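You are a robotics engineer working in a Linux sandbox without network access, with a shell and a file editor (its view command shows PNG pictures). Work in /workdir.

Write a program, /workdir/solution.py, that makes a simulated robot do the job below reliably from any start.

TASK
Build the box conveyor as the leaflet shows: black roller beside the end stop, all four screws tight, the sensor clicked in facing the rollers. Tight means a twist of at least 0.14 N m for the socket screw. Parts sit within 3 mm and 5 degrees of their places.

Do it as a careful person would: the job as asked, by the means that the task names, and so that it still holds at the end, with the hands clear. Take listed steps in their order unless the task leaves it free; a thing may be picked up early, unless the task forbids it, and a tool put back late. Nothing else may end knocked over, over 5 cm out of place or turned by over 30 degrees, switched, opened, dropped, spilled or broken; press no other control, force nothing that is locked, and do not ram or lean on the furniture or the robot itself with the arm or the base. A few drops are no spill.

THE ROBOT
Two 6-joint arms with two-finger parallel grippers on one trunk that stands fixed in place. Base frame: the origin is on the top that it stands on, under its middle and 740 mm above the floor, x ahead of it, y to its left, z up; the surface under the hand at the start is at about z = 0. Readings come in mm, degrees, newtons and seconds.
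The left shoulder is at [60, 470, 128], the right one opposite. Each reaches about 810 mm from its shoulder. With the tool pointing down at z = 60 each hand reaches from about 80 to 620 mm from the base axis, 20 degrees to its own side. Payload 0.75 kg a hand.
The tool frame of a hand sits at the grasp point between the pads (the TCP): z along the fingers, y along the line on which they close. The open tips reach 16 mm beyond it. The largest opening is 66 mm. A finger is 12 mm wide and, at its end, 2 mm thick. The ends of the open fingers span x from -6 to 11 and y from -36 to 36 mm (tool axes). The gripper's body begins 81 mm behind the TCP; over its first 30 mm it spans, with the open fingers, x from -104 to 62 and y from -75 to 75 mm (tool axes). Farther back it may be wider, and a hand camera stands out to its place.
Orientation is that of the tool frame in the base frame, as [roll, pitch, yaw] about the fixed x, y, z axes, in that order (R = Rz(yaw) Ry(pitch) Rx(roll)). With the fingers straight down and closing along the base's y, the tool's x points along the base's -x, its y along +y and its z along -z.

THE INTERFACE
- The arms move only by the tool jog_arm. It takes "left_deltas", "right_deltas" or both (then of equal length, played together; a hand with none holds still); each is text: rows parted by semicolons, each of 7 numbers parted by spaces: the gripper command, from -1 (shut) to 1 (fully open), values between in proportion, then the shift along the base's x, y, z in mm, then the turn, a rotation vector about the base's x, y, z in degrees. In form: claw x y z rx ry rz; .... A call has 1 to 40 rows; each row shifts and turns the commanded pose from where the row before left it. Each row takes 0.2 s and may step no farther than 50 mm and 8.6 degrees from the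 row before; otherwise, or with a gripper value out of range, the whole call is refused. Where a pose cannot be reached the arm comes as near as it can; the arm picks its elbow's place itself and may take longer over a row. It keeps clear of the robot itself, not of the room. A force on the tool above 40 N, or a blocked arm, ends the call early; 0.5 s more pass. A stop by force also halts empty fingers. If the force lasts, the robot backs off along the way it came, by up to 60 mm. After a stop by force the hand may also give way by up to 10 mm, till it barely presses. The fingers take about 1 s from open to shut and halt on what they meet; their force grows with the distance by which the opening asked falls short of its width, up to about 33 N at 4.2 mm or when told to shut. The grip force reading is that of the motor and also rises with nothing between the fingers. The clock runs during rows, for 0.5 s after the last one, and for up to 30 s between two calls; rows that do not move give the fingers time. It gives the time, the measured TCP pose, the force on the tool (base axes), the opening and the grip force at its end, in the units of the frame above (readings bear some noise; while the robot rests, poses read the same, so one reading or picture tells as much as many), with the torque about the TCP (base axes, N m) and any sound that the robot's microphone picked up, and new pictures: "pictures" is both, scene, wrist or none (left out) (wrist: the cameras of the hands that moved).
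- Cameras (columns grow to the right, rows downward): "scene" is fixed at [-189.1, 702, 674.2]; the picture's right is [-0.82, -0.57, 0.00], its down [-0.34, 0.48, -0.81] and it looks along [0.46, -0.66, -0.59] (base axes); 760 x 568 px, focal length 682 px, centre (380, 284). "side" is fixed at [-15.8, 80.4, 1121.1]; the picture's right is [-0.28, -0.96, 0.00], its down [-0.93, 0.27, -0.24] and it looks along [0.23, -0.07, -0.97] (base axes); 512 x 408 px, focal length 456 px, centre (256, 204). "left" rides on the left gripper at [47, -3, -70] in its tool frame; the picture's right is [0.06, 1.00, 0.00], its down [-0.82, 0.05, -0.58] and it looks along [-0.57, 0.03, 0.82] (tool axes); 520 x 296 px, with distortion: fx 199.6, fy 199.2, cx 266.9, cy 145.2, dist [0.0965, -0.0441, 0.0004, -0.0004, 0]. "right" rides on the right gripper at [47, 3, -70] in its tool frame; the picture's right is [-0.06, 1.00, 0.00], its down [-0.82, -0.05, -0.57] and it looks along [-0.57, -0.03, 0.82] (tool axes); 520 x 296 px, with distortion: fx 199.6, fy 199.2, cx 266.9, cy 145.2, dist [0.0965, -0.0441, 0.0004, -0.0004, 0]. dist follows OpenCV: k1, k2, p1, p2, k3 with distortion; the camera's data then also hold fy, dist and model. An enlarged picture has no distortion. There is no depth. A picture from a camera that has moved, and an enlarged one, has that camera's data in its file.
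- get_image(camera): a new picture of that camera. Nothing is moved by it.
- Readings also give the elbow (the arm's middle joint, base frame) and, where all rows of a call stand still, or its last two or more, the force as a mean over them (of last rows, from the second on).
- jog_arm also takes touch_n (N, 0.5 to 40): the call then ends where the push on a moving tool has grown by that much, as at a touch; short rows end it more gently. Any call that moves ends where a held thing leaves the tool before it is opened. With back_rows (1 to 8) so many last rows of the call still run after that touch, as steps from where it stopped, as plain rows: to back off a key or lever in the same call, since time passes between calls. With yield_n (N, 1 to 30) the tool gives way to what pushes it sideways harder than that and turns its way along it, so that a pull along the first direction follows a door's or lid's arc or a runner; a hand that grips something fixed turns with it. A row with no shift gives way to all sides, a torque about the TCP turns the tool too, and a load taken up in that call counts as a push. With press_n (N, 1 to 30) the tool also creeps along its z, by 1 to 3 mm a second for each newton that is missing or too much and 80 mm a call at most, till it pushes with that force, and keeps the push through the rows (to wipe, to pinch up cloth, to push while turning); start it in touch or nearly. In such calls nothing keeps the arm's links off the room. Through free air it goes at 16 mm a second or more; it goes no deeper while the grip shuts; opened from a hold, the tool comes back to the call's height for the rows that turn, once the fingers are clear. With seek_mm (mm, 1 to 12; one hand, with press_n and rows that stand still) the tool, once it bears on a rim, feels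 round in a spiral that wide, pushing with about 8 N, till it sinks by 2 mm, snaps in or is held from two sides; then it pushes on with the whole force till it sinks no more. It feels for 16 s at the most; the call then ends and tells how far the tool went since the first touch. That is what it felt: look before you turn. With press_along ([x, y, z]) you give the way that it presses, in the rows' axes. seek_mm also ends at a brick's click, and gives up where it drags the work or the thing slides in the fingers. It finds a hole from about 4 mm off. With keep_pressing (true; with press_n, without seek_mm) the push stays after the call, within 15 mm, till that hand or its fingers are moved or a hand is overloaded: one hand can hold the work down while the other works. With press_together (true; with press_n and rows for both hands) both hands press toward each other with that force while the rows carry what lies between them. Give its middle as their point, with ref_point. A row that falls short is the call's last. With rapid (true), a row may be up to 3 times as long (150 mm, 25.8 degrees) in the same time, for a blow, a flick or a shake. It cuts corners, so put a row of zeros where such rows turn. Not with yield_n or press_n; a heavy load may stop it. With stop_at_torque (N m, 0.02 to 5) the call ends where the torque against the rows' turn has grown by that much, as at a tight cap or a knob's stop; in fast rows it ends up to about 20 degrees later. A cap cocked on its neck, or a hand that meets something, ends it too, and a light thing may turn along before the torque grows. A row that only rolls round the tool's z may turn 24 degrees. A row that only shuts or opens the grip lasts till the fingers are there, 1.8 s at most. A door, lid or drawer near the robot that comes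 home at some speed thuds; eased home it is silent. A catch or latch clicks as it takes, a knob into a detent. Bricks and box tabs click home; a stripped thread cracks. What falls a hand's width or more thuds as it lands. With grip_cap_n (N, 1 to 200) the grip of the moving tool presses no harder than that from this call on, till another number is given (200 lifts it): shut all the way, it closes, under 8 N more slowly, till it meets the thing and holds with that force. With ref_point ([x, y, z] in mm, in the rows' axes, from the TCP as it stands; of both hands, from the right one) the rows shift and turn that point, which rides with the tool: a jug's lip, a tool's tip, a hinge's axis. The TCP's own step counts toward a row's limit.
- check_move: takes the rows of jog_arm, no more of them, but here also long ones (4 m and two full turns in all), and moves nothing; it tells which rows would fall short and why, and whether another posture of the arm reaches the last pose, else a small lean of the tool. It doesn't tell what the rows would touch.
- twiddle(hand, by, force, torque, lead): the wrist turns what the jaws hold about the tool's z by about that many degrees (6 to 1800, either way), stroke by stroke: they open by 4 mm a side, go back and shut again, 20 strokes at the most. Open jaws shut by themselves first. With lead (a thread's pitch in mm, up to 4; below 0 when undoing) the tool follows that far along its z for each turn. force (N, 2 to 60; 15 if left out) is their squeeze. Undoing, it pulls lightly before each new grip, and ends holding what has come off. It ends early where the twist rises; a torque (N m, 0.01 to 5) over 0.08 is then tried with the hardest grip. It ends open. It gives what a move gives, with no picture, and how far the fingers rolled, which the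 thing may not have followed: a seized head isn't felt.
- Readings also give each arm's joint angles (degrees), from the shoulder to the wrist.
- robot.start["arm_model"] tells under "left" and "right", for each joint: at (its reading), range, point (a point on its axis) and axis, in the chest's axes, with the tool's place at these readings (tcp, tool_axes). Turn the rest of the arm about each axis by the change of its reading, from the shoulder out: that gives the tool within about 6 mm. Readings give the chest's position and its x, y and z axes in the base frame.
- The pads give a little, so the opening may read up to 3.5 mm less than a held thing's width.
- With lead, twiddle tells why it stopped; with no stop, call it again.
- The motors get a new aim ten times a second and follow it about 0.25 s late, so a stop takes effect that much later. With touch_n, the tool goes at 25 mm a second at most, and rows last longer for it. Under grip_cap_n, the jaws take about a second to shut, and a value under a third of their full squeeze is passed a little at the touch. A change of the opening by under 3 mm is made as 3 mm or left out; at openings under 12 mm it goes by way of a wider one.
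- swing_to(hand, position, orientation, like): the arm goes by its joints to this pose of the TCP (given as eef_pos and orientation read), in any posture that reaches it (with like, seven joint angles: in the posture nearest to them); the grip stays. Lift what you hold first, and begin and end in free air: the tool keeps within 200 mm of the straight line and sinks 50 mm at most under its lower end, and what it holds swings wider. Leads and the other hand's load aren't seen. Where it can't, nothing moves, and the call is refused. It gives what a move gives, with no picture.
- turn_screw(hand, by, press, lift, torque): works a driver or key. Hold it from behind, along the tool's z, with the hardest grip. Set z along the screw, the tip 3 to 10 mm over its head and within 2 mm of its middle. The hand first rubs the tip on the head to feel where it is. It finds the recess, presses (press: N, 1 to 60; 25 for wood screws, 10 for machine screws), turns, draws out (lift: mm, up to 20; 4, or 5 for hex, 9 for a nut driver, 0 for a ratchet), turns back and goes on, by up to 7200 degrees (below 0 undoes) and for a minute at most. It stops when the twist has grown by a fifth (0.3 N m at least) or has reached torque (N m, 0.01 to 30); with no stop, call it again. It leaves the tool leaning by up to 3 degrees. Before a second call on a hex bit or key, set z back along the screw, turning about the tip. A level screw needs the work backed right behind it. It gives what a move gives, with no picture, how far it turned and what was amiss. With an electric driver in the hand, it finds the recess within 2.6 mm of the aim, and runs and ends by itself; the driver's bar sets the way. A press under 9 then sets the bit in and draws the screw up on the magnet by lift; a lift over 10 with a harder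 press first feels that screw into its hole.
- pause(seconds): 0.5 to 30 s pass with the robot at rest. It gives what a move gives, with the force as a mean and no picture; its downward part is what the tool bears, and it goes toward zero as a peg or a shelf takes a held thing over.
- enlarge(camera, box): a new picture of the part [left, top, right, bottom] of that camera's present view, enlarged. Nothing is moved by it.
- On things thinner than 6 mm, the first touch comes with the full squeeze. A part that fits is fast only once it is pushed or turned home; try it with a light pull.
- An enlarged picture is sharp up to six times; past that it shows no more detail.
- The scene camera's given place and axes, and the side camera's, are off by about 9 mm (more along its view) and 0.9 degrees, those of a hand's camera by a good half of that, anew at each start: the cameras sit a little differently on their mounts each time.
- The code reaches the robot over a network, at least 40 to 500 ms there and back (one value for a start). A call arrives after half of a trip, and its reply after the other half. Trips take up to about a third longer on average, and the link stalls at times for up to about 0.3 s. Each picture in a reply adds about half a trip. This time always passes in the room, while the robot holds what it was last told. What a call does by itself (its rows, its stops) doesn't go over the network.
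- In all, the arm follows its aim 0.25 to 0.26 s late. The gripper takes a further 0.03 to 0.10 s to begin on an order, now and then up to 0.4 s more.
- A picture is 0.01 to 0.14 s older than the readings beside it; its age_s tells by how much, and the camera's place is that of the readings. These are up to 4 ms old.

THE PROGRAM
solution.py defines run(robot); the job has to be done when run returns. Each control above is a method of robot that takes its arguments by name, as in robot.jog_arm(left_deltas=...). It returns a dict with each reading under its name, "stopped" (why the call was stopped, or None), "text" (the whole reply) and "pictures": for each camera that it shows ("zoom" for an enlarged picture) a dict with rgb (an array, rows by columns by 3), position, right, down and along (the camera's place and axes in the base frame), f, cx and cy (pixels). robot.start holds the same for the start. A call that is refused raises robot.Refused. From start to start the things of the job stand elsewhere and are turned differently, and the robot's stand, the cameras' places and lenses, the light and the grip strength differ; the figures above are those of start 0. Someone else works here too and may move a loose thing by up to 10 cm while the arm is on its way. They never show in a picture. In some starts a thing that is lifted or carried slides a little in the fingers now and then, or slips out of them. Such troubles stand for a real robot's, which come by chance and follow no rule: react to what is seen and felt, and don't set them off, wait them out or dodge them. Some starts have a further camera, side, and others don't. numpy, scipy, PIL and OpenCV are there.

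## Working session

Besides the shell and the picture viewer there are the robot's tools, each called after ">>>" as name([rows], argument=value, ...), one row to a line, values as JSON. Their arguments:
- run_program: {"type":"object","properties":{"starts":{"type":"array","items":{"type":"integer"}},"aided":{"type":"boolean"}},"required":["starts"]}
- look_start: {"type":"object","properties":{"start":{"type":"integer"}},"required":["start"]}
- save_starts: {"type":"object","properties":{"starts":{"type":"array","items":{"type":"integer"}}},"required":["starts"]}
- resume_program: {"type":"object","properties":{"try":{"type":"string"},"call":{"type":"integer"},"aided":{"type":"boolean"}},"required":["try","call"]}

Start 0 reads:
t: 0.0
left_eef_pos: [327.3, 134.0, 233.8]
left_orientation: [179.5, -0.5, -180.0]
left_ft_force: [-0.3, 0.0, -0.5]
left_wrist_torque: [0.02, -0.03, 0.04]
left_finger_gap: 65.9
left_grip_force: 0.1
left_joint angles: [51.5, 14.6, 0.0, 69.6, 0.1, 96.5, 51.4]
left_elbow: [143.0, 365.8, 403.1]
right_eef_pos: [326.6, -137.9, 233.9]
right_orientation: [-179.4, -0.4, -179.9]
right_ft_force: [0.2, -0.4, -0.6]
right_wrist_torque: [0.01, -0.02, 0.0]
right_finger_gap: 65.9
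right_grip_force: 0.0
right_joint angles: [51.3, 13.9, 0.0, 70.5, 0.0, 96.3, 51.1]
right_elbow: [141.0, -369.1, 405.2]
chest position: [-0.0, -0.2, 128.0]
chest axes: [[1.0, -0.0002, 0.0], [0.0002, 1.0, 0.0], [0.0, 0.0, 1.0]]
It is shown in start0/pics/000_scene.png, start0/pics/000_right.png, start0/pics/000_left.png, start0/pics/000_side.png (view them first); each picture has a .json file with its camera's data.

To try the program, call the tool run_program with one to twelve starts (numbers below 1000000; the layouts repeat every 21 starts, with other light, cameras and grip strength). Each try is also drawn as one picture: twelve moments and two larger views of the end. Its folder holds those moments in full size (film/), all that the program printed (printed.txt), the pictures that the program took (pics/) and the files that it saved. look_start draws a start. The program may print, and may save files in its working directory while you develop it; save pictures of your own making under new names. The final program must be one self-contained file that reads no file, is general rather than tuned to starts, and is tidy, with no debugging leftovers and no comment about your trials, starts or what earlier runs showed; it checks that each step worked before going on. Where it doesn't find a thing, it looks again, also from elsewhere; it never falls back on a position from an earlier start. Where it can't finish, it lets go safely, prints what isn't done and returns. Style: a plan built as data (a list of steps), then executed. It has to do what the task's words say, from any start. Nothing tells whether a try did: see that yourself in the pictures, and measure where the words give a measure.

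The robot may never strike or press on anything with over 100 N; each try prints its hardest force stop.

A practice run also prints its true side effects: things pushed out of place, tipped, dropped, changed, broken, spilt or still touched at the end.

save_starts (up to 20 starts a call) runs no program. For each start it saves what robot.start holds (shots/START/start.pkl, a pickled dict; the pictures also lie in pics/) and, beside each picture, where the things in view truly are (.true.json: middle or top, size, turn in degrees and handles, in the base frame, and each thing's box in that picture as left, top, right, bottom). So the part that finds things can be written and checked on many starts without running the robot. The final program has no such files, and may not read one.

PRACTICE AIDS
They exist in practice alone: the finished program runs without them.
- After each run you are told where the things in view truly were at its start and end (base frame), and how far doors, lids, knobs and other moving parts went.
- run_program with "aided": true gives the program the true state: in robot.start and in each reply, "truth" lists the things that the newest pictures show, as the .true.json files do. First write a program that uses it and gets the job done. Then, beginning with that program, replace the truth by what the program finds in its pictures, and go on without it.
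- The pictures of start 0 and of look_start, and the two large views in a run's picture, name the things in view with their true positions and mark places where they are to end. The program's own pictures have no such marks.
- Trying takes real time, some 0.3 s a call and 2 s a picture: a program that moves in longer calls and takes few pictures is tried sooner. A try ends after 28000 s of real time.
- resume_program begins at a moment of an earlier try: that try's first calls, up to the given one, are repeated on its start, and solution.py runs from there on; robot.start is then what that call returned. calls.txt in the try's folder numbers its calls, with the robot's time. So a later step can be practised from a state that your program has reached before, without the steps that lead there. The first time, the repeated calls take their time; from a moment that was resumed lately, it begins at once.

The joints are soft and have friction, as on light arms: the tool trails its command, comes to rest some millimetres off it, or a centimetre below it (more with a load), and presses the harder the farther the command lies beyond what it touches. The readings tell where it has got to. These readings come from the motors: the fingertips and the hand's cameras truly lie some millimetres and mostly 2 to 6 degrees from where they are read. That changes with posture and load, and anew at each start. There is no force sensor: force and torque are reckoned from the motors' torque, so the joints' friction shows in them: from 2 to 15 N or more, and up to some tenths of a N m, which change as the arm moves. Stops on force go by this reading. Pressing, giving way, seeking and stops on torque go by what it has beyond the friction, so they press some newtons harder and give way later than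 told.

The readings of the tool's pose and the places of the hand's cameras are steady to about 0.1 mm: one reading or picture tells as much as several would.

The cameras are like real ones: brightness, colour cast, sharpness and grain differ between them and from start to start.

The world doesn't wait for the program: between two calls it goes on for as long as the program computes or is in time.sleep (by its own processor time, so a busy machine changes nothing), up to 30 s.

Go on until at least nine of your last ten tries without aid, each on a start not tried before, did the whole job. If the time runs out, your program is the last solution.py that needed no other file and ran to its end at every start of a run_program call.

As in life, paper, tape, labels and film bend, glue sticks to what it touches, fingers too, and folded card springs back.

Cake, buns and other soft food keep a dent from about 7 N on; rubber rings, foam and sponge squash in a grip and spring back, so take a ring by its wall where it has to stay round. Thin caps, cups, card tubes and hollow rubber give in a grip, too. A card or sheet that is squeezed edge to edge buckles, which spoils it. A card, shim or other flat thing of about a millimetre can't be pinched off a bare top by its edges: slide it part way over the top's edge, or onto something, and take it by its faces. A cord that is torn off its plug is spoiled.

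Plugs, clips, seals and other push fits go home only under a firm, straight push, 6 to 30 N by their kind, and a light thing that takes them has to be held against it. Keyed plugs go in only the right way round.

```bash
cd /workdir; ls -laR . | head -60; for f in start0/pics/*.json; do echo $f; cat $f; echo; done; nproc; free -g; python3 -V; pip list 2>/dev/null
```

```text
.:
total 16
drwxr-xr-x  4 agent agent 4096 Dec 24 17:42 .
drwxr-xr-x 22 root  root  4096 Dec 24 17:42 ..
drwxr-xr-x  2 agent agent 4096 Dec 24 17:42 pics
drwxr-xr-x  3 agent agent 4096 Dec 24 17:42 start0

./pics:
total 8
drwxr-xr-x 2 agent agent 4096 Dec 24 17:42 .
drwxr-xr-x 4 agent agent 4096 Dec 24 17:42 ..

./start0:
total 12
drwxr-xr-x 3 agent agent 4096 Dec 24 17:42 .
drwxr-xr-x 4 agent agent 4096 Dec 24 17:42 ..
drwxr-xr-x 2 agent agent 4096 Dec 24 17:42 pics

./start0/pics:
total 1264
drwxr-xr-x 2 agent agent   4096 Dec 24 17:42 .
drwxr-xr-x 3 agent agent   4096 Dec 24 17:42 ..
-rw-r--r-- 1 agent agent    273 Jan  1  1970 000_left.json
-rw-r--r-- 1 agent agent 242447 Jan  1  1970 000_left.png
-rw-r--r-- 1 agent agent    277 Jan  1  1970 000_right.json
-rw-r--r-- 1 agent agent 194141 Jan  1  1970 000_right.png
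-rw-r--r-- 1 agent agent    195 Jan  1  1970 000_scene.json
-rw-r--r-- 1 agent agent 515294 Jan  1  1970 000_scene.png
-rw-r--r-- 1 agent agent    195 Jan  1  1970 000_side.json
-rw-r--r-- 1 agent agent 310413 Jan  1  1970 000_side.png
start0/pics/000_left.json
{"position": [280.7, 130.5, 304.4], "right": [-0.061, 0.9981, 0.0092], "down": [0.8208, 0.0449, 0.5695], "along": [0.5679, 0.0423, -0.8219], "f": 199.6, "cx": 266.9, "cy": 145.2, "fy": 199.2, "dist": [0.0965, -0.0441, 0.0004, -0.0004, 0], "model": "radial", "age_s": 0.113}
start0/pics/000_right.json
{"position": [280.3, -134.5, 304.3], "right": [0.0569, 0.9983, -0.0107], "down": [0.8206, -0.0407, 0.5702], "along": [0.5687, -0.0412, -0.8215], "f": 199.6, "cx": 266.9, "cy": 145.2, "fy": 199.2, "dist": [0.0965, -0.0441, 0.0004, -0.0004, 0], "model": "radial", "age_s": 0.119}
start0/pics/000_scene.json
{"position": [-189.1, 702.0, 674.2], "right": [-0.8223, -0.569, 0.0], "down": [-0.3352, 0.4844, -0.808], "along": [0.4598, -0.6645, -0.5891], "f": 682.5, "cx": 380.0, "cy": 284.0, "age_s": 0.109}
start0/pics/000_side.json
{"position": [-15.8, 80.4, 1121.1], "right": [-0.2787, -0.9604, 0.0], "down": [-0.9312, 0.2702, -0.2447], "along": [0.235, -0.0682, -0.9696], "f": 455.8, "cx": 256.0, "cy": 204.0, "age_s": 0.107}
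2
               total        used        free      shared  buff/cache   available
Mem:               3           0           3           0           0           3
Swap:              0           0           0
Python 3.13.15
```

View /workdir/start0/pics/000_scene.png

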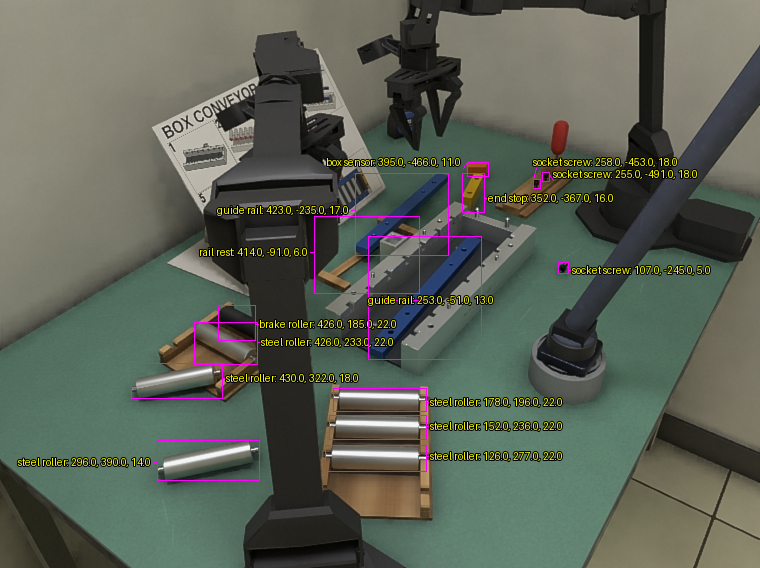

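View /workdir/start0/pics/000_right.png

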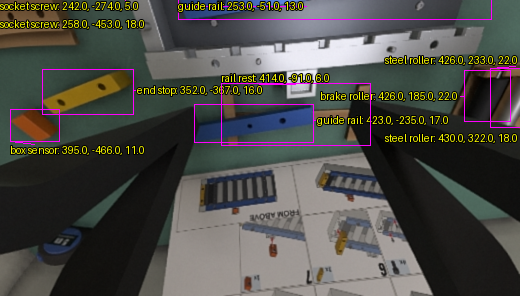

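View /workdir/start0/pics/000_left.png

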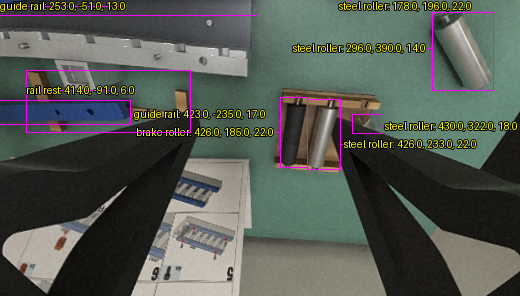

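View /workdir/start0/pics/000_side.png

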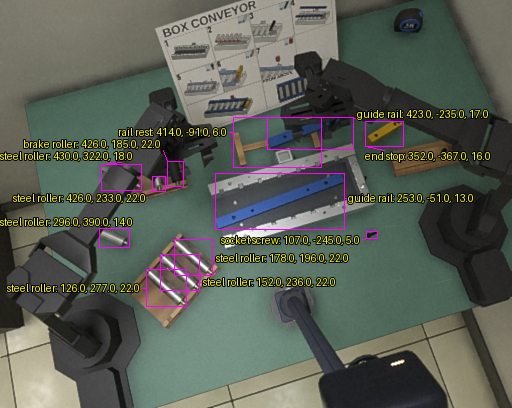

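>>> save_starts(starts=[0,1,2,3,4,5,6,7,8,9,10,11,12,13,14,15,16,17,18,19])

```text
shots/0: start.pkl, pics/000_scene.true.json, pics/000_right.true.json, pics/000_left.true.json, pics/000_side.true.json
shots/1: start.pkl, pics/000_scene.true.json, pics/000_right.true.json, pics/000_left.true.json, pics/000_side.true.json
shots/2: start.pkl, pics/000_scene.true.json, pics/000_right.true.json, pics/000_left.true.json, pics/000_side.true.json
shots/3: start.pkl, pics/000_scene.true.json, pics/000_right.true.json, pics/000_left.true.json, pics/000_side.true.json
shots/4: start.pkl, pics/000_scene.true.json, pics/000_right.true.json, pics/000_left.true.json, pics/000_side.true.json
shots/5: start.pkl, pics/000_scene.true.json, pics/000_right.true.json, pics/000_left.true.json, pics/000_side.true.json
shots/6: start.pkl, pics/000_scene.true.json, pics/000_right.true.json, pics/000_left.true.json, pics/000_side.true.json
shots/7: start.pkl, pics/000_scene.true.json, pics/000_right.true.json, pics/000_left.true.json, pics/000_side.true.json
shots/8: start.pkl, pics/000_scene.true.json, pics/000_right.true.json, pics/000_left.true.json, pics/000_side.true.json
shots/9: start.pkl, pics/000_scene.true.json, pics/000_right.true.json, pics/000_left.true.json, pics/000_side.true.json
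shots/10: start.pkl, pics/000_scene.true.json, pics/000_right.true.json, pics/000_left.true.json, pics/000_side.true.json
shots/11: start.pkl, pics/000_scene.true.json, pics/000_right.true.json, pics/000_left.true.json, pics/000_side.true.json
shots/12: start.pkl, pics/000_scene.true.json, pics/000_right.true.json, pics/000_left.true.json, pics/000_side.true.json
shots/13: start.pkl, pics/000_scene.true.json, pics/000_right.true.json, pics/000_left.true.json, pics/000_side.true.json
shots/14: start.pkl, pics/000_scene.true.json, pics/000_right.true.json, pics/000_left.true.json, pics/000_side.true.json
shots/15: start.pkl, pics/000_scene.true.json, pics/000_right.true.json, pics/000_left.true.json, pics/000_side.true.json
shots/16: start.pkl, pics/000_scene.true.json, pics/000_right.true.json, pics/000_left.true.json, pics/000_side.true.json
shots/17: start.pkl, pics/000_scene.true.json, pics/000_right.true.json, pics/000_left.true.json, pics/000_side.true.json
shots/18: start.pkl, pics/000_scene.true.json, pics/000_right.true.json, pics/000_left.true.json, pics/000_side.true.json
shots/19: start.pkl, pics/000_scene.true.json, pics/000_right.true.json, pics/000_left.true.json, pics/000_side.true.json
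```

```bash
cd /workdir; mkdir -p v; cat > mont.py <<'E'
import sys,cv2,numpy as np
def mont(files,out,cols=2,scale=1.0,labels=None):
    ims=[cv2.imread(f) if isinstance(f,str) else f for f in files]
    ims=[cv2.resize(i,None,fx=scale,fy=scale,interpolation=cv2.INTER_CUBIC if scale>1 else cv2.INTER_AREA) for i in ims]
    h=max(i.shape[0] for i in ims);w=max(i.shape[1] for i in ims)
    rows=(len(ims)+cols-1)//cols
    M=np.zeros((rows*h,cols*w,3),np.uint8)
    for k,i in enumerate(ims):
        i=i.copy()
        t=labels[k] if labels else (files[k] if isinstance(files[k],str) else str(k))
        cv2.putText(i,str(t)[-40:],(3,14),cv2.FONT_HERSHEY_SIMPLEX,0.45,(0,255,255),1)
        M[k//cols*h:k//cols*h+i.shape[0],k%cols*w:k%cols*w+i.shape[1]]=i
    cv2.imwrite(out,M)
if __name__=='__main__':
    mont(sys.argv[4:],sys.argv[1],int(sys.argv[2]),float(sys.argv[3]))
E
python3 mont.py v/a.png 2 1 shots/{0,1,2,3}/pics/000_scene.png;python3 mont.py v/b.png 3 1.2 shots/{0,1,2,3,4,5}/pics/000_side.png
```

```text
(no output)
```

View /workdir/v/a.png

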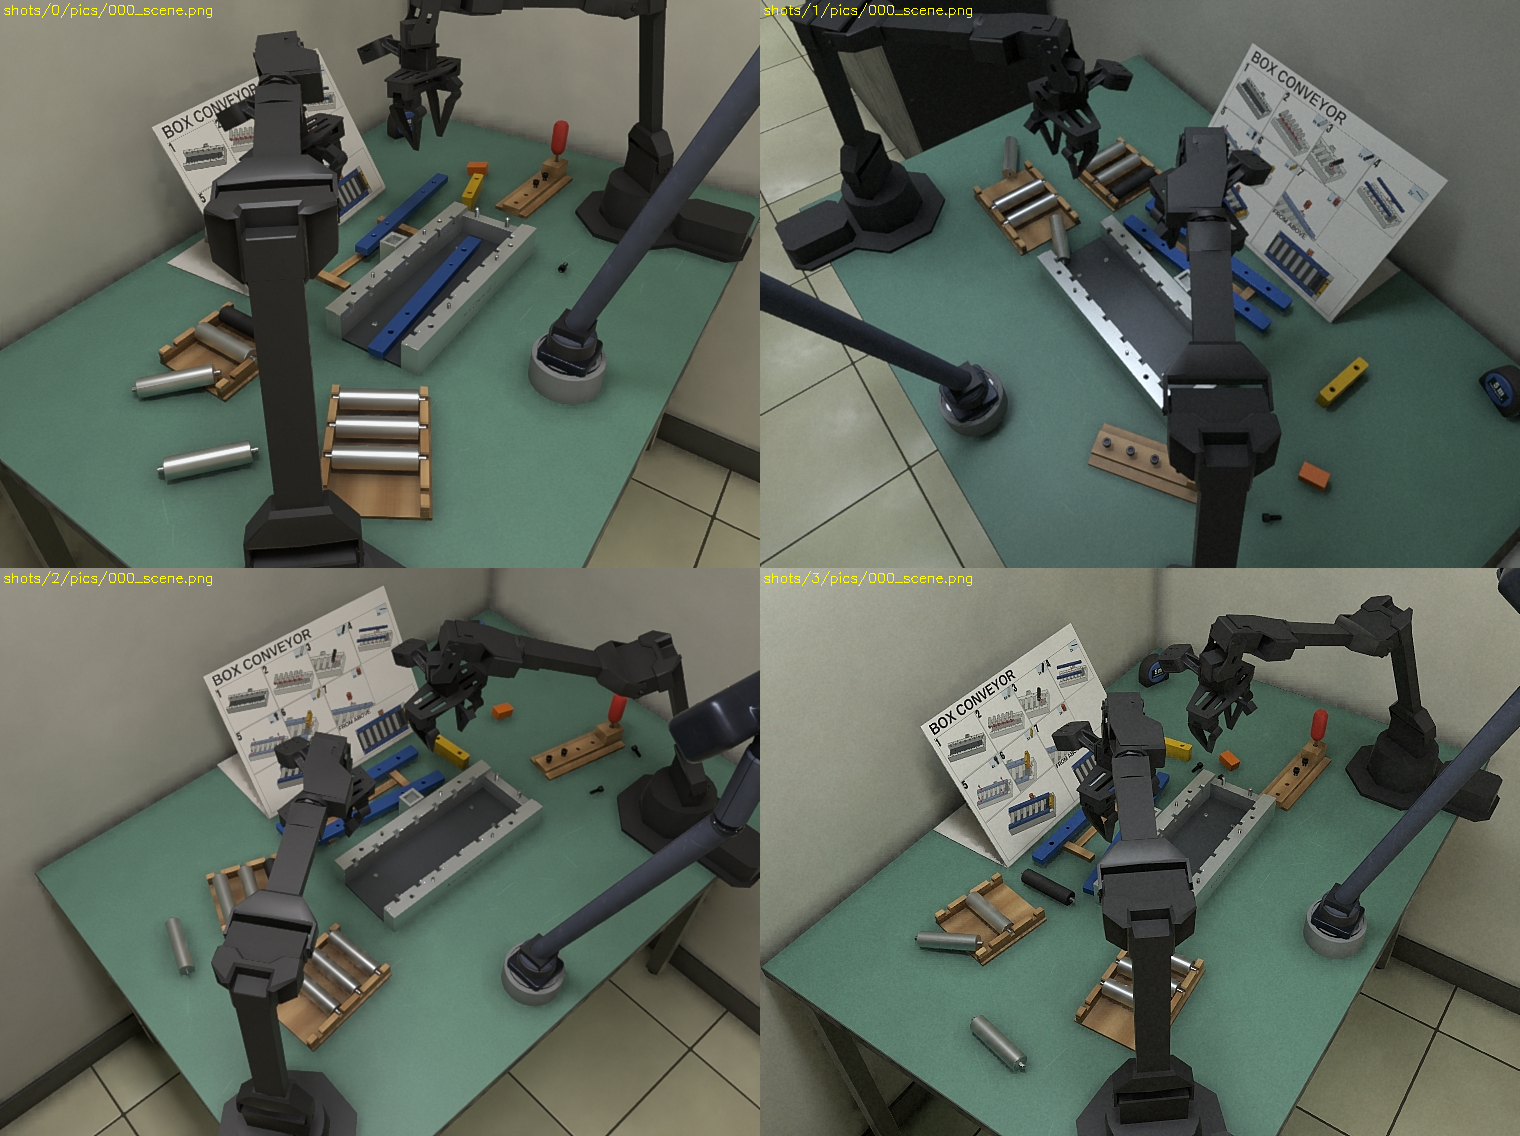

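View /workdir/v/b.png

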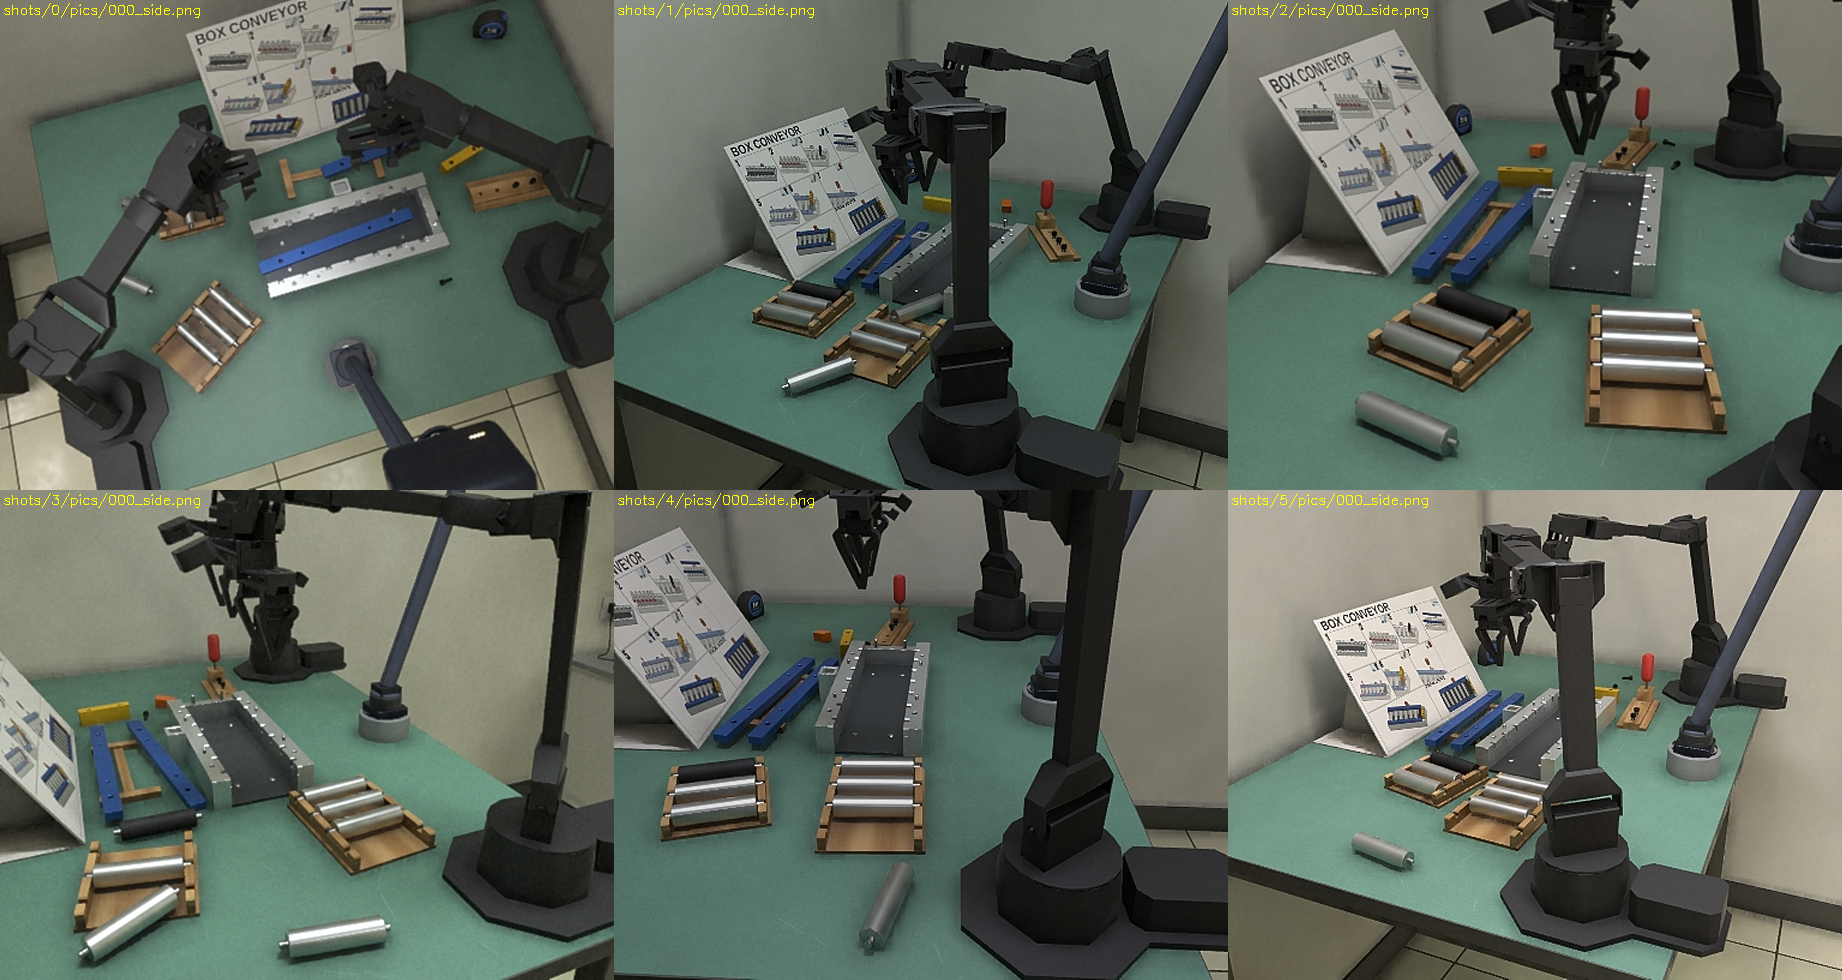

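```bash
cd /workdir; cat > tr.py <<'E'
import json,glob,sys
def truth(s):
    T={}
    for f in glob.glob(f'shots/{s}/pics/*.true.json'):
        for t in json.load(open(f))['things']:
            T[(t['name'],tuple(t.get('centre',t.get('top',()))))]=t
    return [T[k] for k in sorted(T)]
if __name__=='__main__':
  for s in sys.argv[1:]:
    print('---',s)
    for t in truth(s): print('  ',t['name'],t.get('centre'),t['yaw'],t['tilt'],{k:v for k,v in t.items() if k not in('name','centre','yaw','tilt','box','size','foot_top_z')} or '', t['size'] if t['name'] not in ('steel roller','brake roller','guide rail','end stop','socket screw','box sensor') else '')
E
python3 tr.py 1 2 3 4 5 6
cat > solution.py <<'E'
import numpy as np, cv2, pickle
def sv(n,p): 
    cv2.imwrite(n+'.png',p['rgb'][:,:,::-1])
def run(robot):
    r=robot.jog_arm(left_deltas=';'.join(['1 -10 30 10 0 0 0']*8),right_deltas=';'.join(['1 -10 -30 10 0 0 0']*8),pictures='both')
    print(r['text'])
    print([k for k in r])
    for n,b in enumerate([[200,0,420,260],[200,60,300,150],[270,30,370,120],[320,0,420,100],[210,140,310,240],[290,100,410,200],[320,170,440,260]]):
        z=robot.enlarge(camera='scene',box=b)
        print(z['text'], {k:(v.shape if k=='rgb' else v) for k,v in z['pictures']['zoom'].items()})
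        sv('leaf%d'%n,z['pictures']['zoom'])
    print(dir(robot))
E
```

```text
--- 1
   box sensor [346.0, -405.0, 11.0] 22.0 82  
   brake roller [481.0, 226.0, 22.0] -87.0 0  
   end stop [492.0, -327.0, 16.0] -88.0 0  
   guide rail [442.0, -11.0, 19.0] -82.0 0  
   guide rail [501.0, -3.0, 19.0] -82.0 0  
   roller rest [280.0, 310.0, 14.0] -90.0 0  [188.0, 136.0, 27.0]
   socket screw [128.0, -182.0, 18.0] -57.0 0  
   socket screw [149.0, -214.0, 18.0] -57.0 0  
   socket screw [170.0, -246.0, 18.0] -57.0 0  
   socket screw [258.0, -409.0, 5.0] -92.0 81  
   steel roller [280.0, 286.0, 22.0] -90.0 0  
   steel roller [280.0, 334.0, 22.0] -90.0 0  
   steel roller [285.0, 193.0, 20.0] 155.0 0  
   steel roller [323.0, 443.0, 17.0] 148.0 4  
   steel roller [475.0, 322.0, 22.0] -87.0 0  
   steel roller [478.0, 274.0, 22.0] -87.0 0  
--- 2
   box sensor [479.0, -429.0, 11.0] 168.0 82  
   brake roller [429.0, 212.0, 22.0] -110.0 0  
   end stop [469.0, -256.0, 16.0] -86.0 0  
   guide rail [449.0, -28.0, 19.0] -98.0 0  
   guide rail [521.0, -34.0, 19.0] -92.0 0  
   roller rest [218.0, 271.0, 14.0] -84.0 0  [188.0, 136.0, 27.0]
   socket screw [199.0, -409.0, 5.0] 126.0 81  
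   socket screw [213.0, -556.0, 5.0] 161.0 80  
   socket screw [302.0, -424.0, 18.0] -102.0 0  
   socket screw [310.0, -387.0, 18.0] -102.0 0  
   steel roller [216.0, 295.0, 22.0] -84.0 0  
   steel roller [221.0, 247.0, 22.0] -84.0 0  
   steel roller [226.0, 200.0, 22.0] -84.0 0  
   steel roller [442.0, 415.0, 14.0] -109.0 0  
   steel roller [445.0, 257.0, 22.0] -110.0 0  
   steel roller [462.0, 302.0, 22.0] -110.0 0  
--- 3
   box sensor [375.0, -309.0, 11.0] 70.0 82  
   brake roller [470.0, 188.0, 14.0] -91.0 0  
   end stop [504.0, -275.0, 16.0] -83.0 0  
   guide rail [432.0, -15.0, 15.0] 99.0 3  
   guide rail [526.0, -20.0, 19.0] -90.0 0  
   roller rest [205.0, 282.0, 14.0] -86.0 0  [188.0, 136.0, 27.0]
   socket screw [234.0, -377.0, 18.0] -92.0 0  
   socket screw [235.0, -339.0, 18.0] -92.0 0  
   socket screw [368.0, -248.0, 5.0] 12.0 81  
   socket screw [425.0, -259.0, 5.0] 20.0 81  
   steel roller [203.0, 305.0, 22.0] -86.0 0  
   steel roller [206.0, 258.0, 22.0] -86.0 0  
   steel roller [210.0, 210.0, 22.0] -86.0 0  
   steel roller [334.0, 479.0, 14.0] -100.0 0  
   steel roller [510.0, 298.0, 22.0] -101.0 0  
   steel roller [530.0, 378.0, 18.0] -65.0 8  
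--- 4
   box sensor [473.0, -339.0, 11.0] -131.0 82  
   brake roller [507.0, 257.0, 22.0] -73.0 0  
   end stop [408.0, -284.0, 16.0] 3.0 0  
   guide rail [451.0, -6.0, 19.0] -101.0 0  
   guide rail [504.0, -8.0, 19.0] -102.0 0  
   rail rest [480.0, -12.0, 6.0] -101.0 0  [216.0, 92.0, 12.0]
   socket screw [303.0, -247.0, 5.0] 133.0 80  
   socket screw [310.0, -416.0, 18.0] -99.0 0  
   socket screw [316.0, -378.0, 18.0] -99.0 0  
   socket screw [365.0, -303.0, 10.0] -52.0 108  
   steel roller [241.0, 489.0, 14.0] 166.0 0  
   steel roller [276.0, 327.0, 22.0] -87.0 0  
   steel roller [278.0, 279.0, 22.0] -87.0 0  
   steel roller [280.0, 231.0, 22.0] -87.0 0  
   steel roller [479.0, 348.0, 22.0] -73.0 0  
   steel roller [493.0, 302.0, 22.0] -73.0 0  
--- 5
   box sensor [382.0, -375.0, 11.0] 96.0 82  
   brake roller [410.0, 200.0, 22.0] -102.0 0  
   end stop [294.0, -313.0, 16.0] -87.0 0  
   guide rail [458.0, -49.0, 19.0] -88.0 0  
   guide rail [518.0, -46.0, 19.0] -88.0 0  
   roller rest [420.0, 247.0, 14.0] -102.0 0  [140.0, 136.0, 27.0]
   socket screw [168.0, -176.0, 18.0] -86.0 0  
   socket screw [171.0, -213.0, 18.0] -86.0 0  
   socket screw [276.0, -505.0, 5.0] 2.0 80  
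   socket screw [282.0, -408.0, 5.0] 151.0 81  
   steel roller [248.0, 229.0, 22.0] -93.0 0  
   steel roller [250.0, 277.0, 22.0] -93.0 0  
   steel roller [253.0, 324.0, 22.0] -93.0 0  
   steel roller [367.0, 495.0, 14.0] 81.0 0  
   steel roller [420.0, 247.0, 22.0] -102.0 0  
   steel roller [430.0, 294.0, 22.0] -102.0 0  
--- 6
   box sensor [418.0, -455.0, 11.0] -21.0 82  
   brake roller [432.0, 190.0, 22.0] -99.0 0  
   end stop [341.0, -329.0, 16.0] -78.0 0  
   guide rail [407.0, -30.0, 19.0] -96.0 0  
   guide rail [466.0, -36.0, 19.0] -96.0 0  
   rail rest [436.0, -33.0, 6.0] -96.0 0  [216.0, 92.0, 12.0]
   socket screw [215.0, -441.0, 18.0] -80.0 0  
   socket screw [222.0, -478.0, 18.0] -80.0 0  
   socket screw [235.0, -338.0, 10.0] 76.0 107  
   socket screw [244.0, -301.0, 5.0] -121.0 81  
   steel roller [179.0, 274.0, 22.0] -86.0 0  
   steel roller [182.0, 226.0, 22.0] -86.0 0  
   steel roller [186.0, 179.0, 22.0] -86.0 0  
   steel roller [220.0, 376.0, 17.0] 140.0 5  
   steel roller [439.0, 238.0, 22.0] -99.0 0  
   steel roller [446.0, 285.0, 22.0] -99.0 0  
```

>>> run_program(starts=[2])

```text
start 2: the program ran to its end; ended at 4 s after 8 calls; force stops 0; side effects: none; picture: runs/002_start2/film.png
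truly, at the start (base frame, mm): steel roller middle [442.0, 415.0, 14.0], turned -109.0 degrees; steel roller middle [216.0, 295.0, 22.0], turned -84.0 degrees; steel roller middle [221.0, 247.0, 22.0], turned -84.0 degrees; steel roller middle [226.0, 200.0, 22.0], turned -84.0 degrees; steel roller middle [462.0, 302.0, 22.0], turned -110.0 degrees; steel roller middle [445.0, 257.0, 22.0], turned -110.0 degrees; brake roller middle [429.0, 212.0, 22.0], turned -110.0 degrees; guide rail middle [449.0, -28.0, 19.0], turned -98.0 degrees; guide rail middle [521.0, -34.0, 19.0], turned -92.0 degrees; end stop middle [469.0, -256.0, 16.0], turned -86.0 degrees; socket screw middle [310.0, -387.0, 18.0], turned -102.0 degrees; socket screw middle [302.0, -424.0, 18.0], turned -102.0 degrees; socket screw middle [199.0, -409.0, 5.0], turned 126.0 degrees; socket screw middle [213.0, -556.0, 5.0], turned 161.0 degrees; box sensor middle [479.0, -429.0, 11.0], turned 168.0 degrees; roller rest middle [218.0, 271.0, 14.0], turned -84.0 degrees
truly, at the end (base frame, mm): steel roller middle [442.0, 415.0, 14.0], turned -109.0 degrees; steel roller middle [216.0, 295.0, 22.0], turned -84.0 degrees; steel roller middle [221.0, 247.0, 22.0], turned -84.0 degrees; steel roller middle [226.0, 200.0, 22.0], turned -84.0 degrees; steel roller middle [462.0, 302.0, 22.0], turned -110.0 degrees; steel roller middle [445.0, 257.0, 22.0], turned -110.0 degrees; brake roller middle [429.0, 212.0, 22.0], turned -110.0 degrees; guide rail middle [449.0, -28.0, 19.0], turned -98.0 degrees; guide rail middle [521.0, -34.0, 19.0], turned -92.0 degrees; end stop middle [469.0, -256.0, 16.0], turned -86.0 degrees; socket screw middle [310.0, -387.0, 18.0], turned -102.0 degrees; socket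 screw middle [302.0, -424.0, 18.0], turned -102.0 degrees; socket screw middle [199.0, -409.0, 5.0], turned 126.0 degrees; socket screw middle [213.0, -556.0, 5.0], turned 161.0 degrees; box sensor middle [479.0, -429.0, 11.0], turned 168.0 degrees; hex driver middle [277.0, -539.0, 65.0], turned -102.0 degrees
90. ]), 'right': array([-0.6478, -0.7618,  0.    ]), 'down': array([-0.6096,  0.5184, -0.5997]), 'along': array([ 0.4568, -0.3885, -0.8002]), 'f': 1704.6, 'cx': 532.9, 'cy': 620.4, 'age_s': 0.085, 'rgb': (568, 760, 3)}
6.31 times; it has an f, cx and cy of its own {'position': array([-324.7,  587.6, 1190. ]), 'right': array([-0.6478, -0.7618,  0.    ]), 'down': array([-0.6096,  0.5184, -0.5997]), 'along': array([ 0.4568, -0.3885, -0.8002]), 'f': 4924.5, 'cx': 1200.4, 'cy': 1413.7, 'age_s': 0.076, 'rgb': (568, 760, 3)}
6.31 times; it has an f, cx and cy of its own {'position': array([-324.7,  587.6, 1190. ]), 'right': array([-0.6478, -0.7618,  0.    ]), 'down': array([-0.6096,  0.5184, -0.5997]), 'along': array([ 0.4568, -0.3885, -0.8002]), 'f': 4924.5, 'cx': 758.7, 'cy': 1603.0, 'age_s': 0.086, 'rgb': (568, 760, 3)}
5.68 times; it has an f, cx and cy of its own {'position': array([-324.7,  587.6, 1190. ]), 'right': array([-0.6478, -0.7618,  0.    ]), 'down': array([-0.6096,  0.5184, -0.5997]), 'along': array([ 0.4568, -0.3885, -0.8002]), 'f': 4432.0, 'cx': 436.8, 'cy': 1613.1, 'age_s': 0.094, 'rgb': (568, 760, 3)}
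5.68 times; it has an f, cx and cy of its own {'position': array([-324.7,  587.6, 1190. ]), 'right': array([-0.6478, -0.7618,  0.    ]), 'down': array([-0.6096,  0.5184, -0.5997]), 'along': array([ 0.4568, -0.3885, -0.8002]), 'f': 4432.0, 'cx': 1061.6, 'cy': 817.9, 'age_s': 0.065, 'rgb': (568, 760, 3)}
5.68 times; it has an f, cx and cy of its own {'position': array([-324.7,  587.6, 1190. ]), 'right': array([-0.6478, -0.7618,  0.    ]), 'down': array([-0.6096,  0.5184, -0.5997]), 'along': array([ 0.4568, -0.3885, -0.8002]), 'f': 4432.0, 'cx': 550.4, 'cy': 1045.1, 'age_s': 0.102, 'rgb': (568, 760, 3)}
6.31 times; it has an f, cx and cy of its own {'position': array([-324.7,  587.6, 1190. ]), 'right': array([-0.6478, -0.7618,  0.    ]), 'down': array([-0.6096,  0.5184, -0.5997]), 'along': array([ 0.4568, -0.3885, -0.8002]), 'f': 4924.5, 'cx': 380.0, 'cy': 719.5, 'age_s': 0.113, 'rgb': (568, 760, 3)}
['Refused', '__class__', '__delattr__', '__dict__', '__dir__', '__doc__', '__eq__', '__firstlineno__', '__format__', '__ge__', '__getattr__', '__getattribute__', '__getstate__', '__gt__', '__hash__', '__init__', '__init_subclass__', '__le__', '__lt__', '__module__', '__ne__', '__new__', '__reduce__', '__reduce_ex__', '__repr__', '__setattr__', '__sizeof__', '__static_attributes__', '__str__', '__subclasshook__', '__weakref__', '_answer', '_n', 'start']
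```

```bash
cd /workdir; ls -R runs/002_start2 | head -60; cat runs/002_start2/calls.txt; head -30 runs/002_start2/printed.txt
```

```text
runs/002_start2:
calls.txt
film
film.png
leaf0.png
leaf1.png
leaf2.png
leaf3.png
leaf4.png
leaf5.png
leaf6.png
pics
printed.txt
solution.py

runs/002_start2/film:
00_0s.png
01_0s.png
02_0s.png
03_2s.png
04_2s.png
05_2s.png
06_2s.png
07_2s.png
08_2s.png
09_4s.png
10_4s.png
11_4s.png

runs/002_start2/pics:
000_left.json
000_left.png
000_right.json
000_right.png
000_scene.json
000_scene.png
000_side.json
000_side.png
001_left.json
001_left.png
001_right.json
001_right.png
001_scene.json
001_scene.png
002_zoom.json
002_zoom.png
003_zoom.json
003_zoom.png
004_zoom.json
004_zoom.png
005_zoom.json
005_zoom.png
006_zoom.json
006_zoom.png
007_zoom.json
007_zoom.png
008_zoom.json
008_zoom.png
1 2.2 s jog_arm
2 2.5 s enlarge
3 2.7 s enlarge
4 2.9 s enlarge
5 3.2 s enlarge
6 3.4 s enlarge
7 3.6 s enlarge
8 3.8 s enlarge
t: 2.2
left_eef_pos: [231.3, 411.6, 318.9]
left_orientation: [179.7, -0.8, 179.9]
left_ft_force: [4.8, -1.4, -1.3]
left_wrist_torque: [-0.03, -0.31, 0.07]
left_finger_gap: 65.9
left_grip_force: 0.0
left_joint angles: [18.9, -30.0, 0.0, 100.3, 0.0, 110.6, 18.7]
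left_elbow: [-33.1, 501.8, 417.9]
right_eef_pos: [261.1, -344.3, 347.4]
right_orientation: [180.0, -0.3, -179.9]
right_ft_force: [9.5, 6.9, 9.9]
right_wrist_torque: [0.14, -0.4, -0.1]
right_finger_gap: 65.9
right_grip_force: 0.1
right_joint angles: [31.9, -18.5, 0.0, 85.9, 0.2, 112.9, 31.8]
right_elbow: [27.0, -490.9, 431.0]
left joints allow a turn about the tool's z of: [190.0, -150.0]
right joints allow a turn about the tool's z of: [140.0, -200.0]
chest position: [-0.0, -0.1, 128.0]
chest axes: [[1.0, 0.0, 0.0], [0.0, 1.0, 0.0], [0.0, 0.0, 1.0]]
['stopped', 'text', 't', 'left_eef_pos', 'left_orientation', 'left_ft_force', 'left_wrist_torque', 'left_finger_gap', 'left_grip_force', 'left_joint angles', 'left_elbow', 'right_eef_pos', 'right_orientation', 'right_ft_force', 'right_wrist_torque', 'right_finger_gap', 'right_grip_force', 'right_joint angles', 'right_elbow', "left joints allow a turn about the tool's z of", "right joints allow a turn about the tool's z of", 'chest position', 'chest axes', 'pictures']
2.18 times; it has an f, cx and cy of its own {'position': array([-324.7,  587.6, 1190. ]), 'right': array([-0.6478, -0.7618,  0.    ]), 'down': array([-0.6096,  0.5184, -0.5997]), 'along': array([ 0.4568, -0.3885, -0.8002]), 'f': 1704.6, 'cx': 532.9, 'cy': 620.4, 'age_s': 0.085, 'rgb': (568, 760, 3)}
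6.31 times; it has an f, cx and cy of its own {'position': array([-324.7,  587.6, 1190. ]), 'right': array([-0.6478, -0.7618,  0.    ]), 'down': array([-0.6096,  0.5184, -0.5997]), 'along': array([ 0.4568, -0.3885, -0.8002]), 'f': 4924.5, 'cx': 1200.4, 'cy': 1413.7, 'age_s': 0.076, 'rgb': (568, 760, 3)}
6.31 times; it has an f, cx and cy of its own {'position': array([-324.7,  587.6, 1190. ]), 'right': array([-0.6478, -0.7618,  0.    ]), 'down': array([-0.6096,  0.5184, -0.5997]), 'along': array([ 0.4568, -0.3885, -0.8002]), 'f': 4924.5, 'cx': 758.7, 'cy': 1603.0, 'age_s': 0.086, 'rgb': (568, 760, 3)}
5.68 times; it has an f, cx and cy of its own {'position': array([-324.7,  587.6, 1190. ]), 'right': array([-0.6478, -0.7618,  0.    ]), 'down': array([-0.6096,  0.5184, -0.5997]), 'along': array([ 0.4568, -0.3885, -0.8002]), 'f': 4432.0, 'cx': 436.8, 'cy': 1613.1, 'age_s': 0.094, 'rgb': (568, 760, 3)}
5.68 times; it has an f, cx and cy of its own {'position': array([-324.7,  587.6, 1190. ]), 'right': array([-0.6478, -0.7618,  0.    ]), 'down': array([-0.6096,  0.5184, -0.5997]), 'along': array([ 0.4568, -0.3885, -0.8002]), 'f': 4432.0, 'cx': 1061.6, 'cy': 817.9, 'age_s': 0.065, 'rgb': (568, 760, 3)}
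5.68 times; it has an f, cx and cy of its own {'position': array([-324.7,  587.6, 1190. ]), 'right': array([-0.6478, -0.7618,  0.    ]), 'down': array([-0.6096,  0.5184, -0.5997]), 'along': array([ 0.4568, -0.3885, -0.8002]), 'f': 4432.0, 'cx': 550.4, 'cy': 1045.1, 'age_s': 0.102, 'rgb': (568, 760, 3)}
6.31 times; it has an f, cx and cy of its own {'position': array([-324.7,  587.6, 1190. ]), 'right': array([-0.6478, -0.7618,  0.    ]), 'down': array([-0.6096,  0.5184, -0.5997]), 'along': array([ 0.4568, -0.3885, -0.8002]), 'f': 4924.5, 'cx': 380.0, 'cy': 719.5, 'age_s': 0.113, 'rgb': (568, 760, 3)}
['Refused', '__class__', '__delattr__', '__dict__', '__dir__', '__doc__', '__eq__', '__firstlineno__', '__format__', '__ge__', '__getattr__', '__getattribute__', '__getstate__', '__gt__', '__hash__', '__init__', '__init_subclass__', '__le__', '__lt__', '__module__', '__ne__', '__new__', '__reduce__', '__reduce_ex__', '__repr__', '__setattr__', '__sizeof__', '__static_attributes__', '__str__', '__subclasshook__', '__weakref__', '_answer', '_n', 'start']
```

View /workdir/runs/002_start2/film.png

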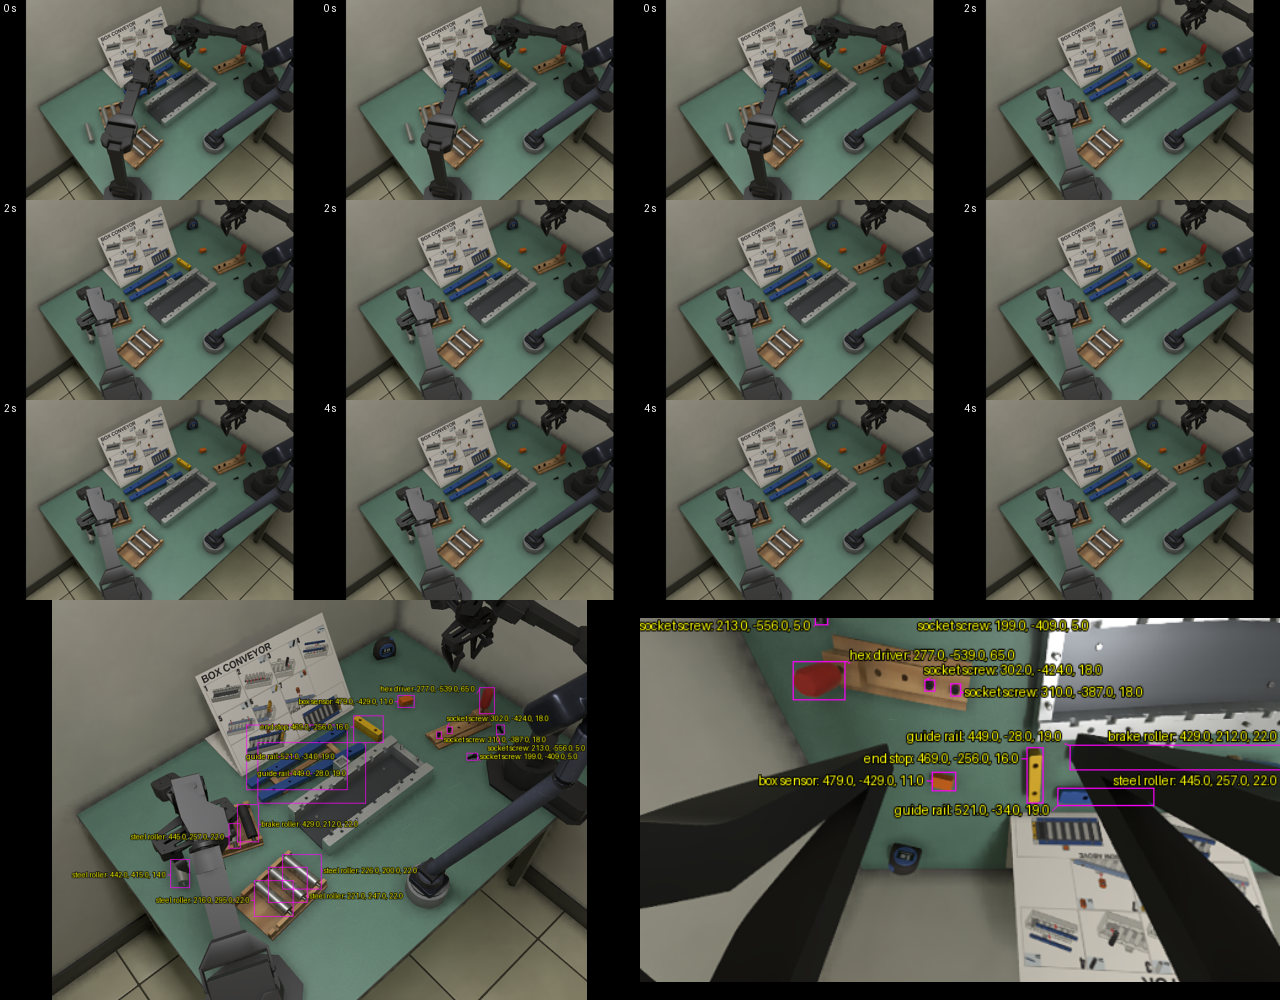

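```bash
cd /workdir; python3 mont.py v/a.png 2 1 runs/002_start2/leaf{0,1,2,3,4,5}.png
```

```text
(no output)
```

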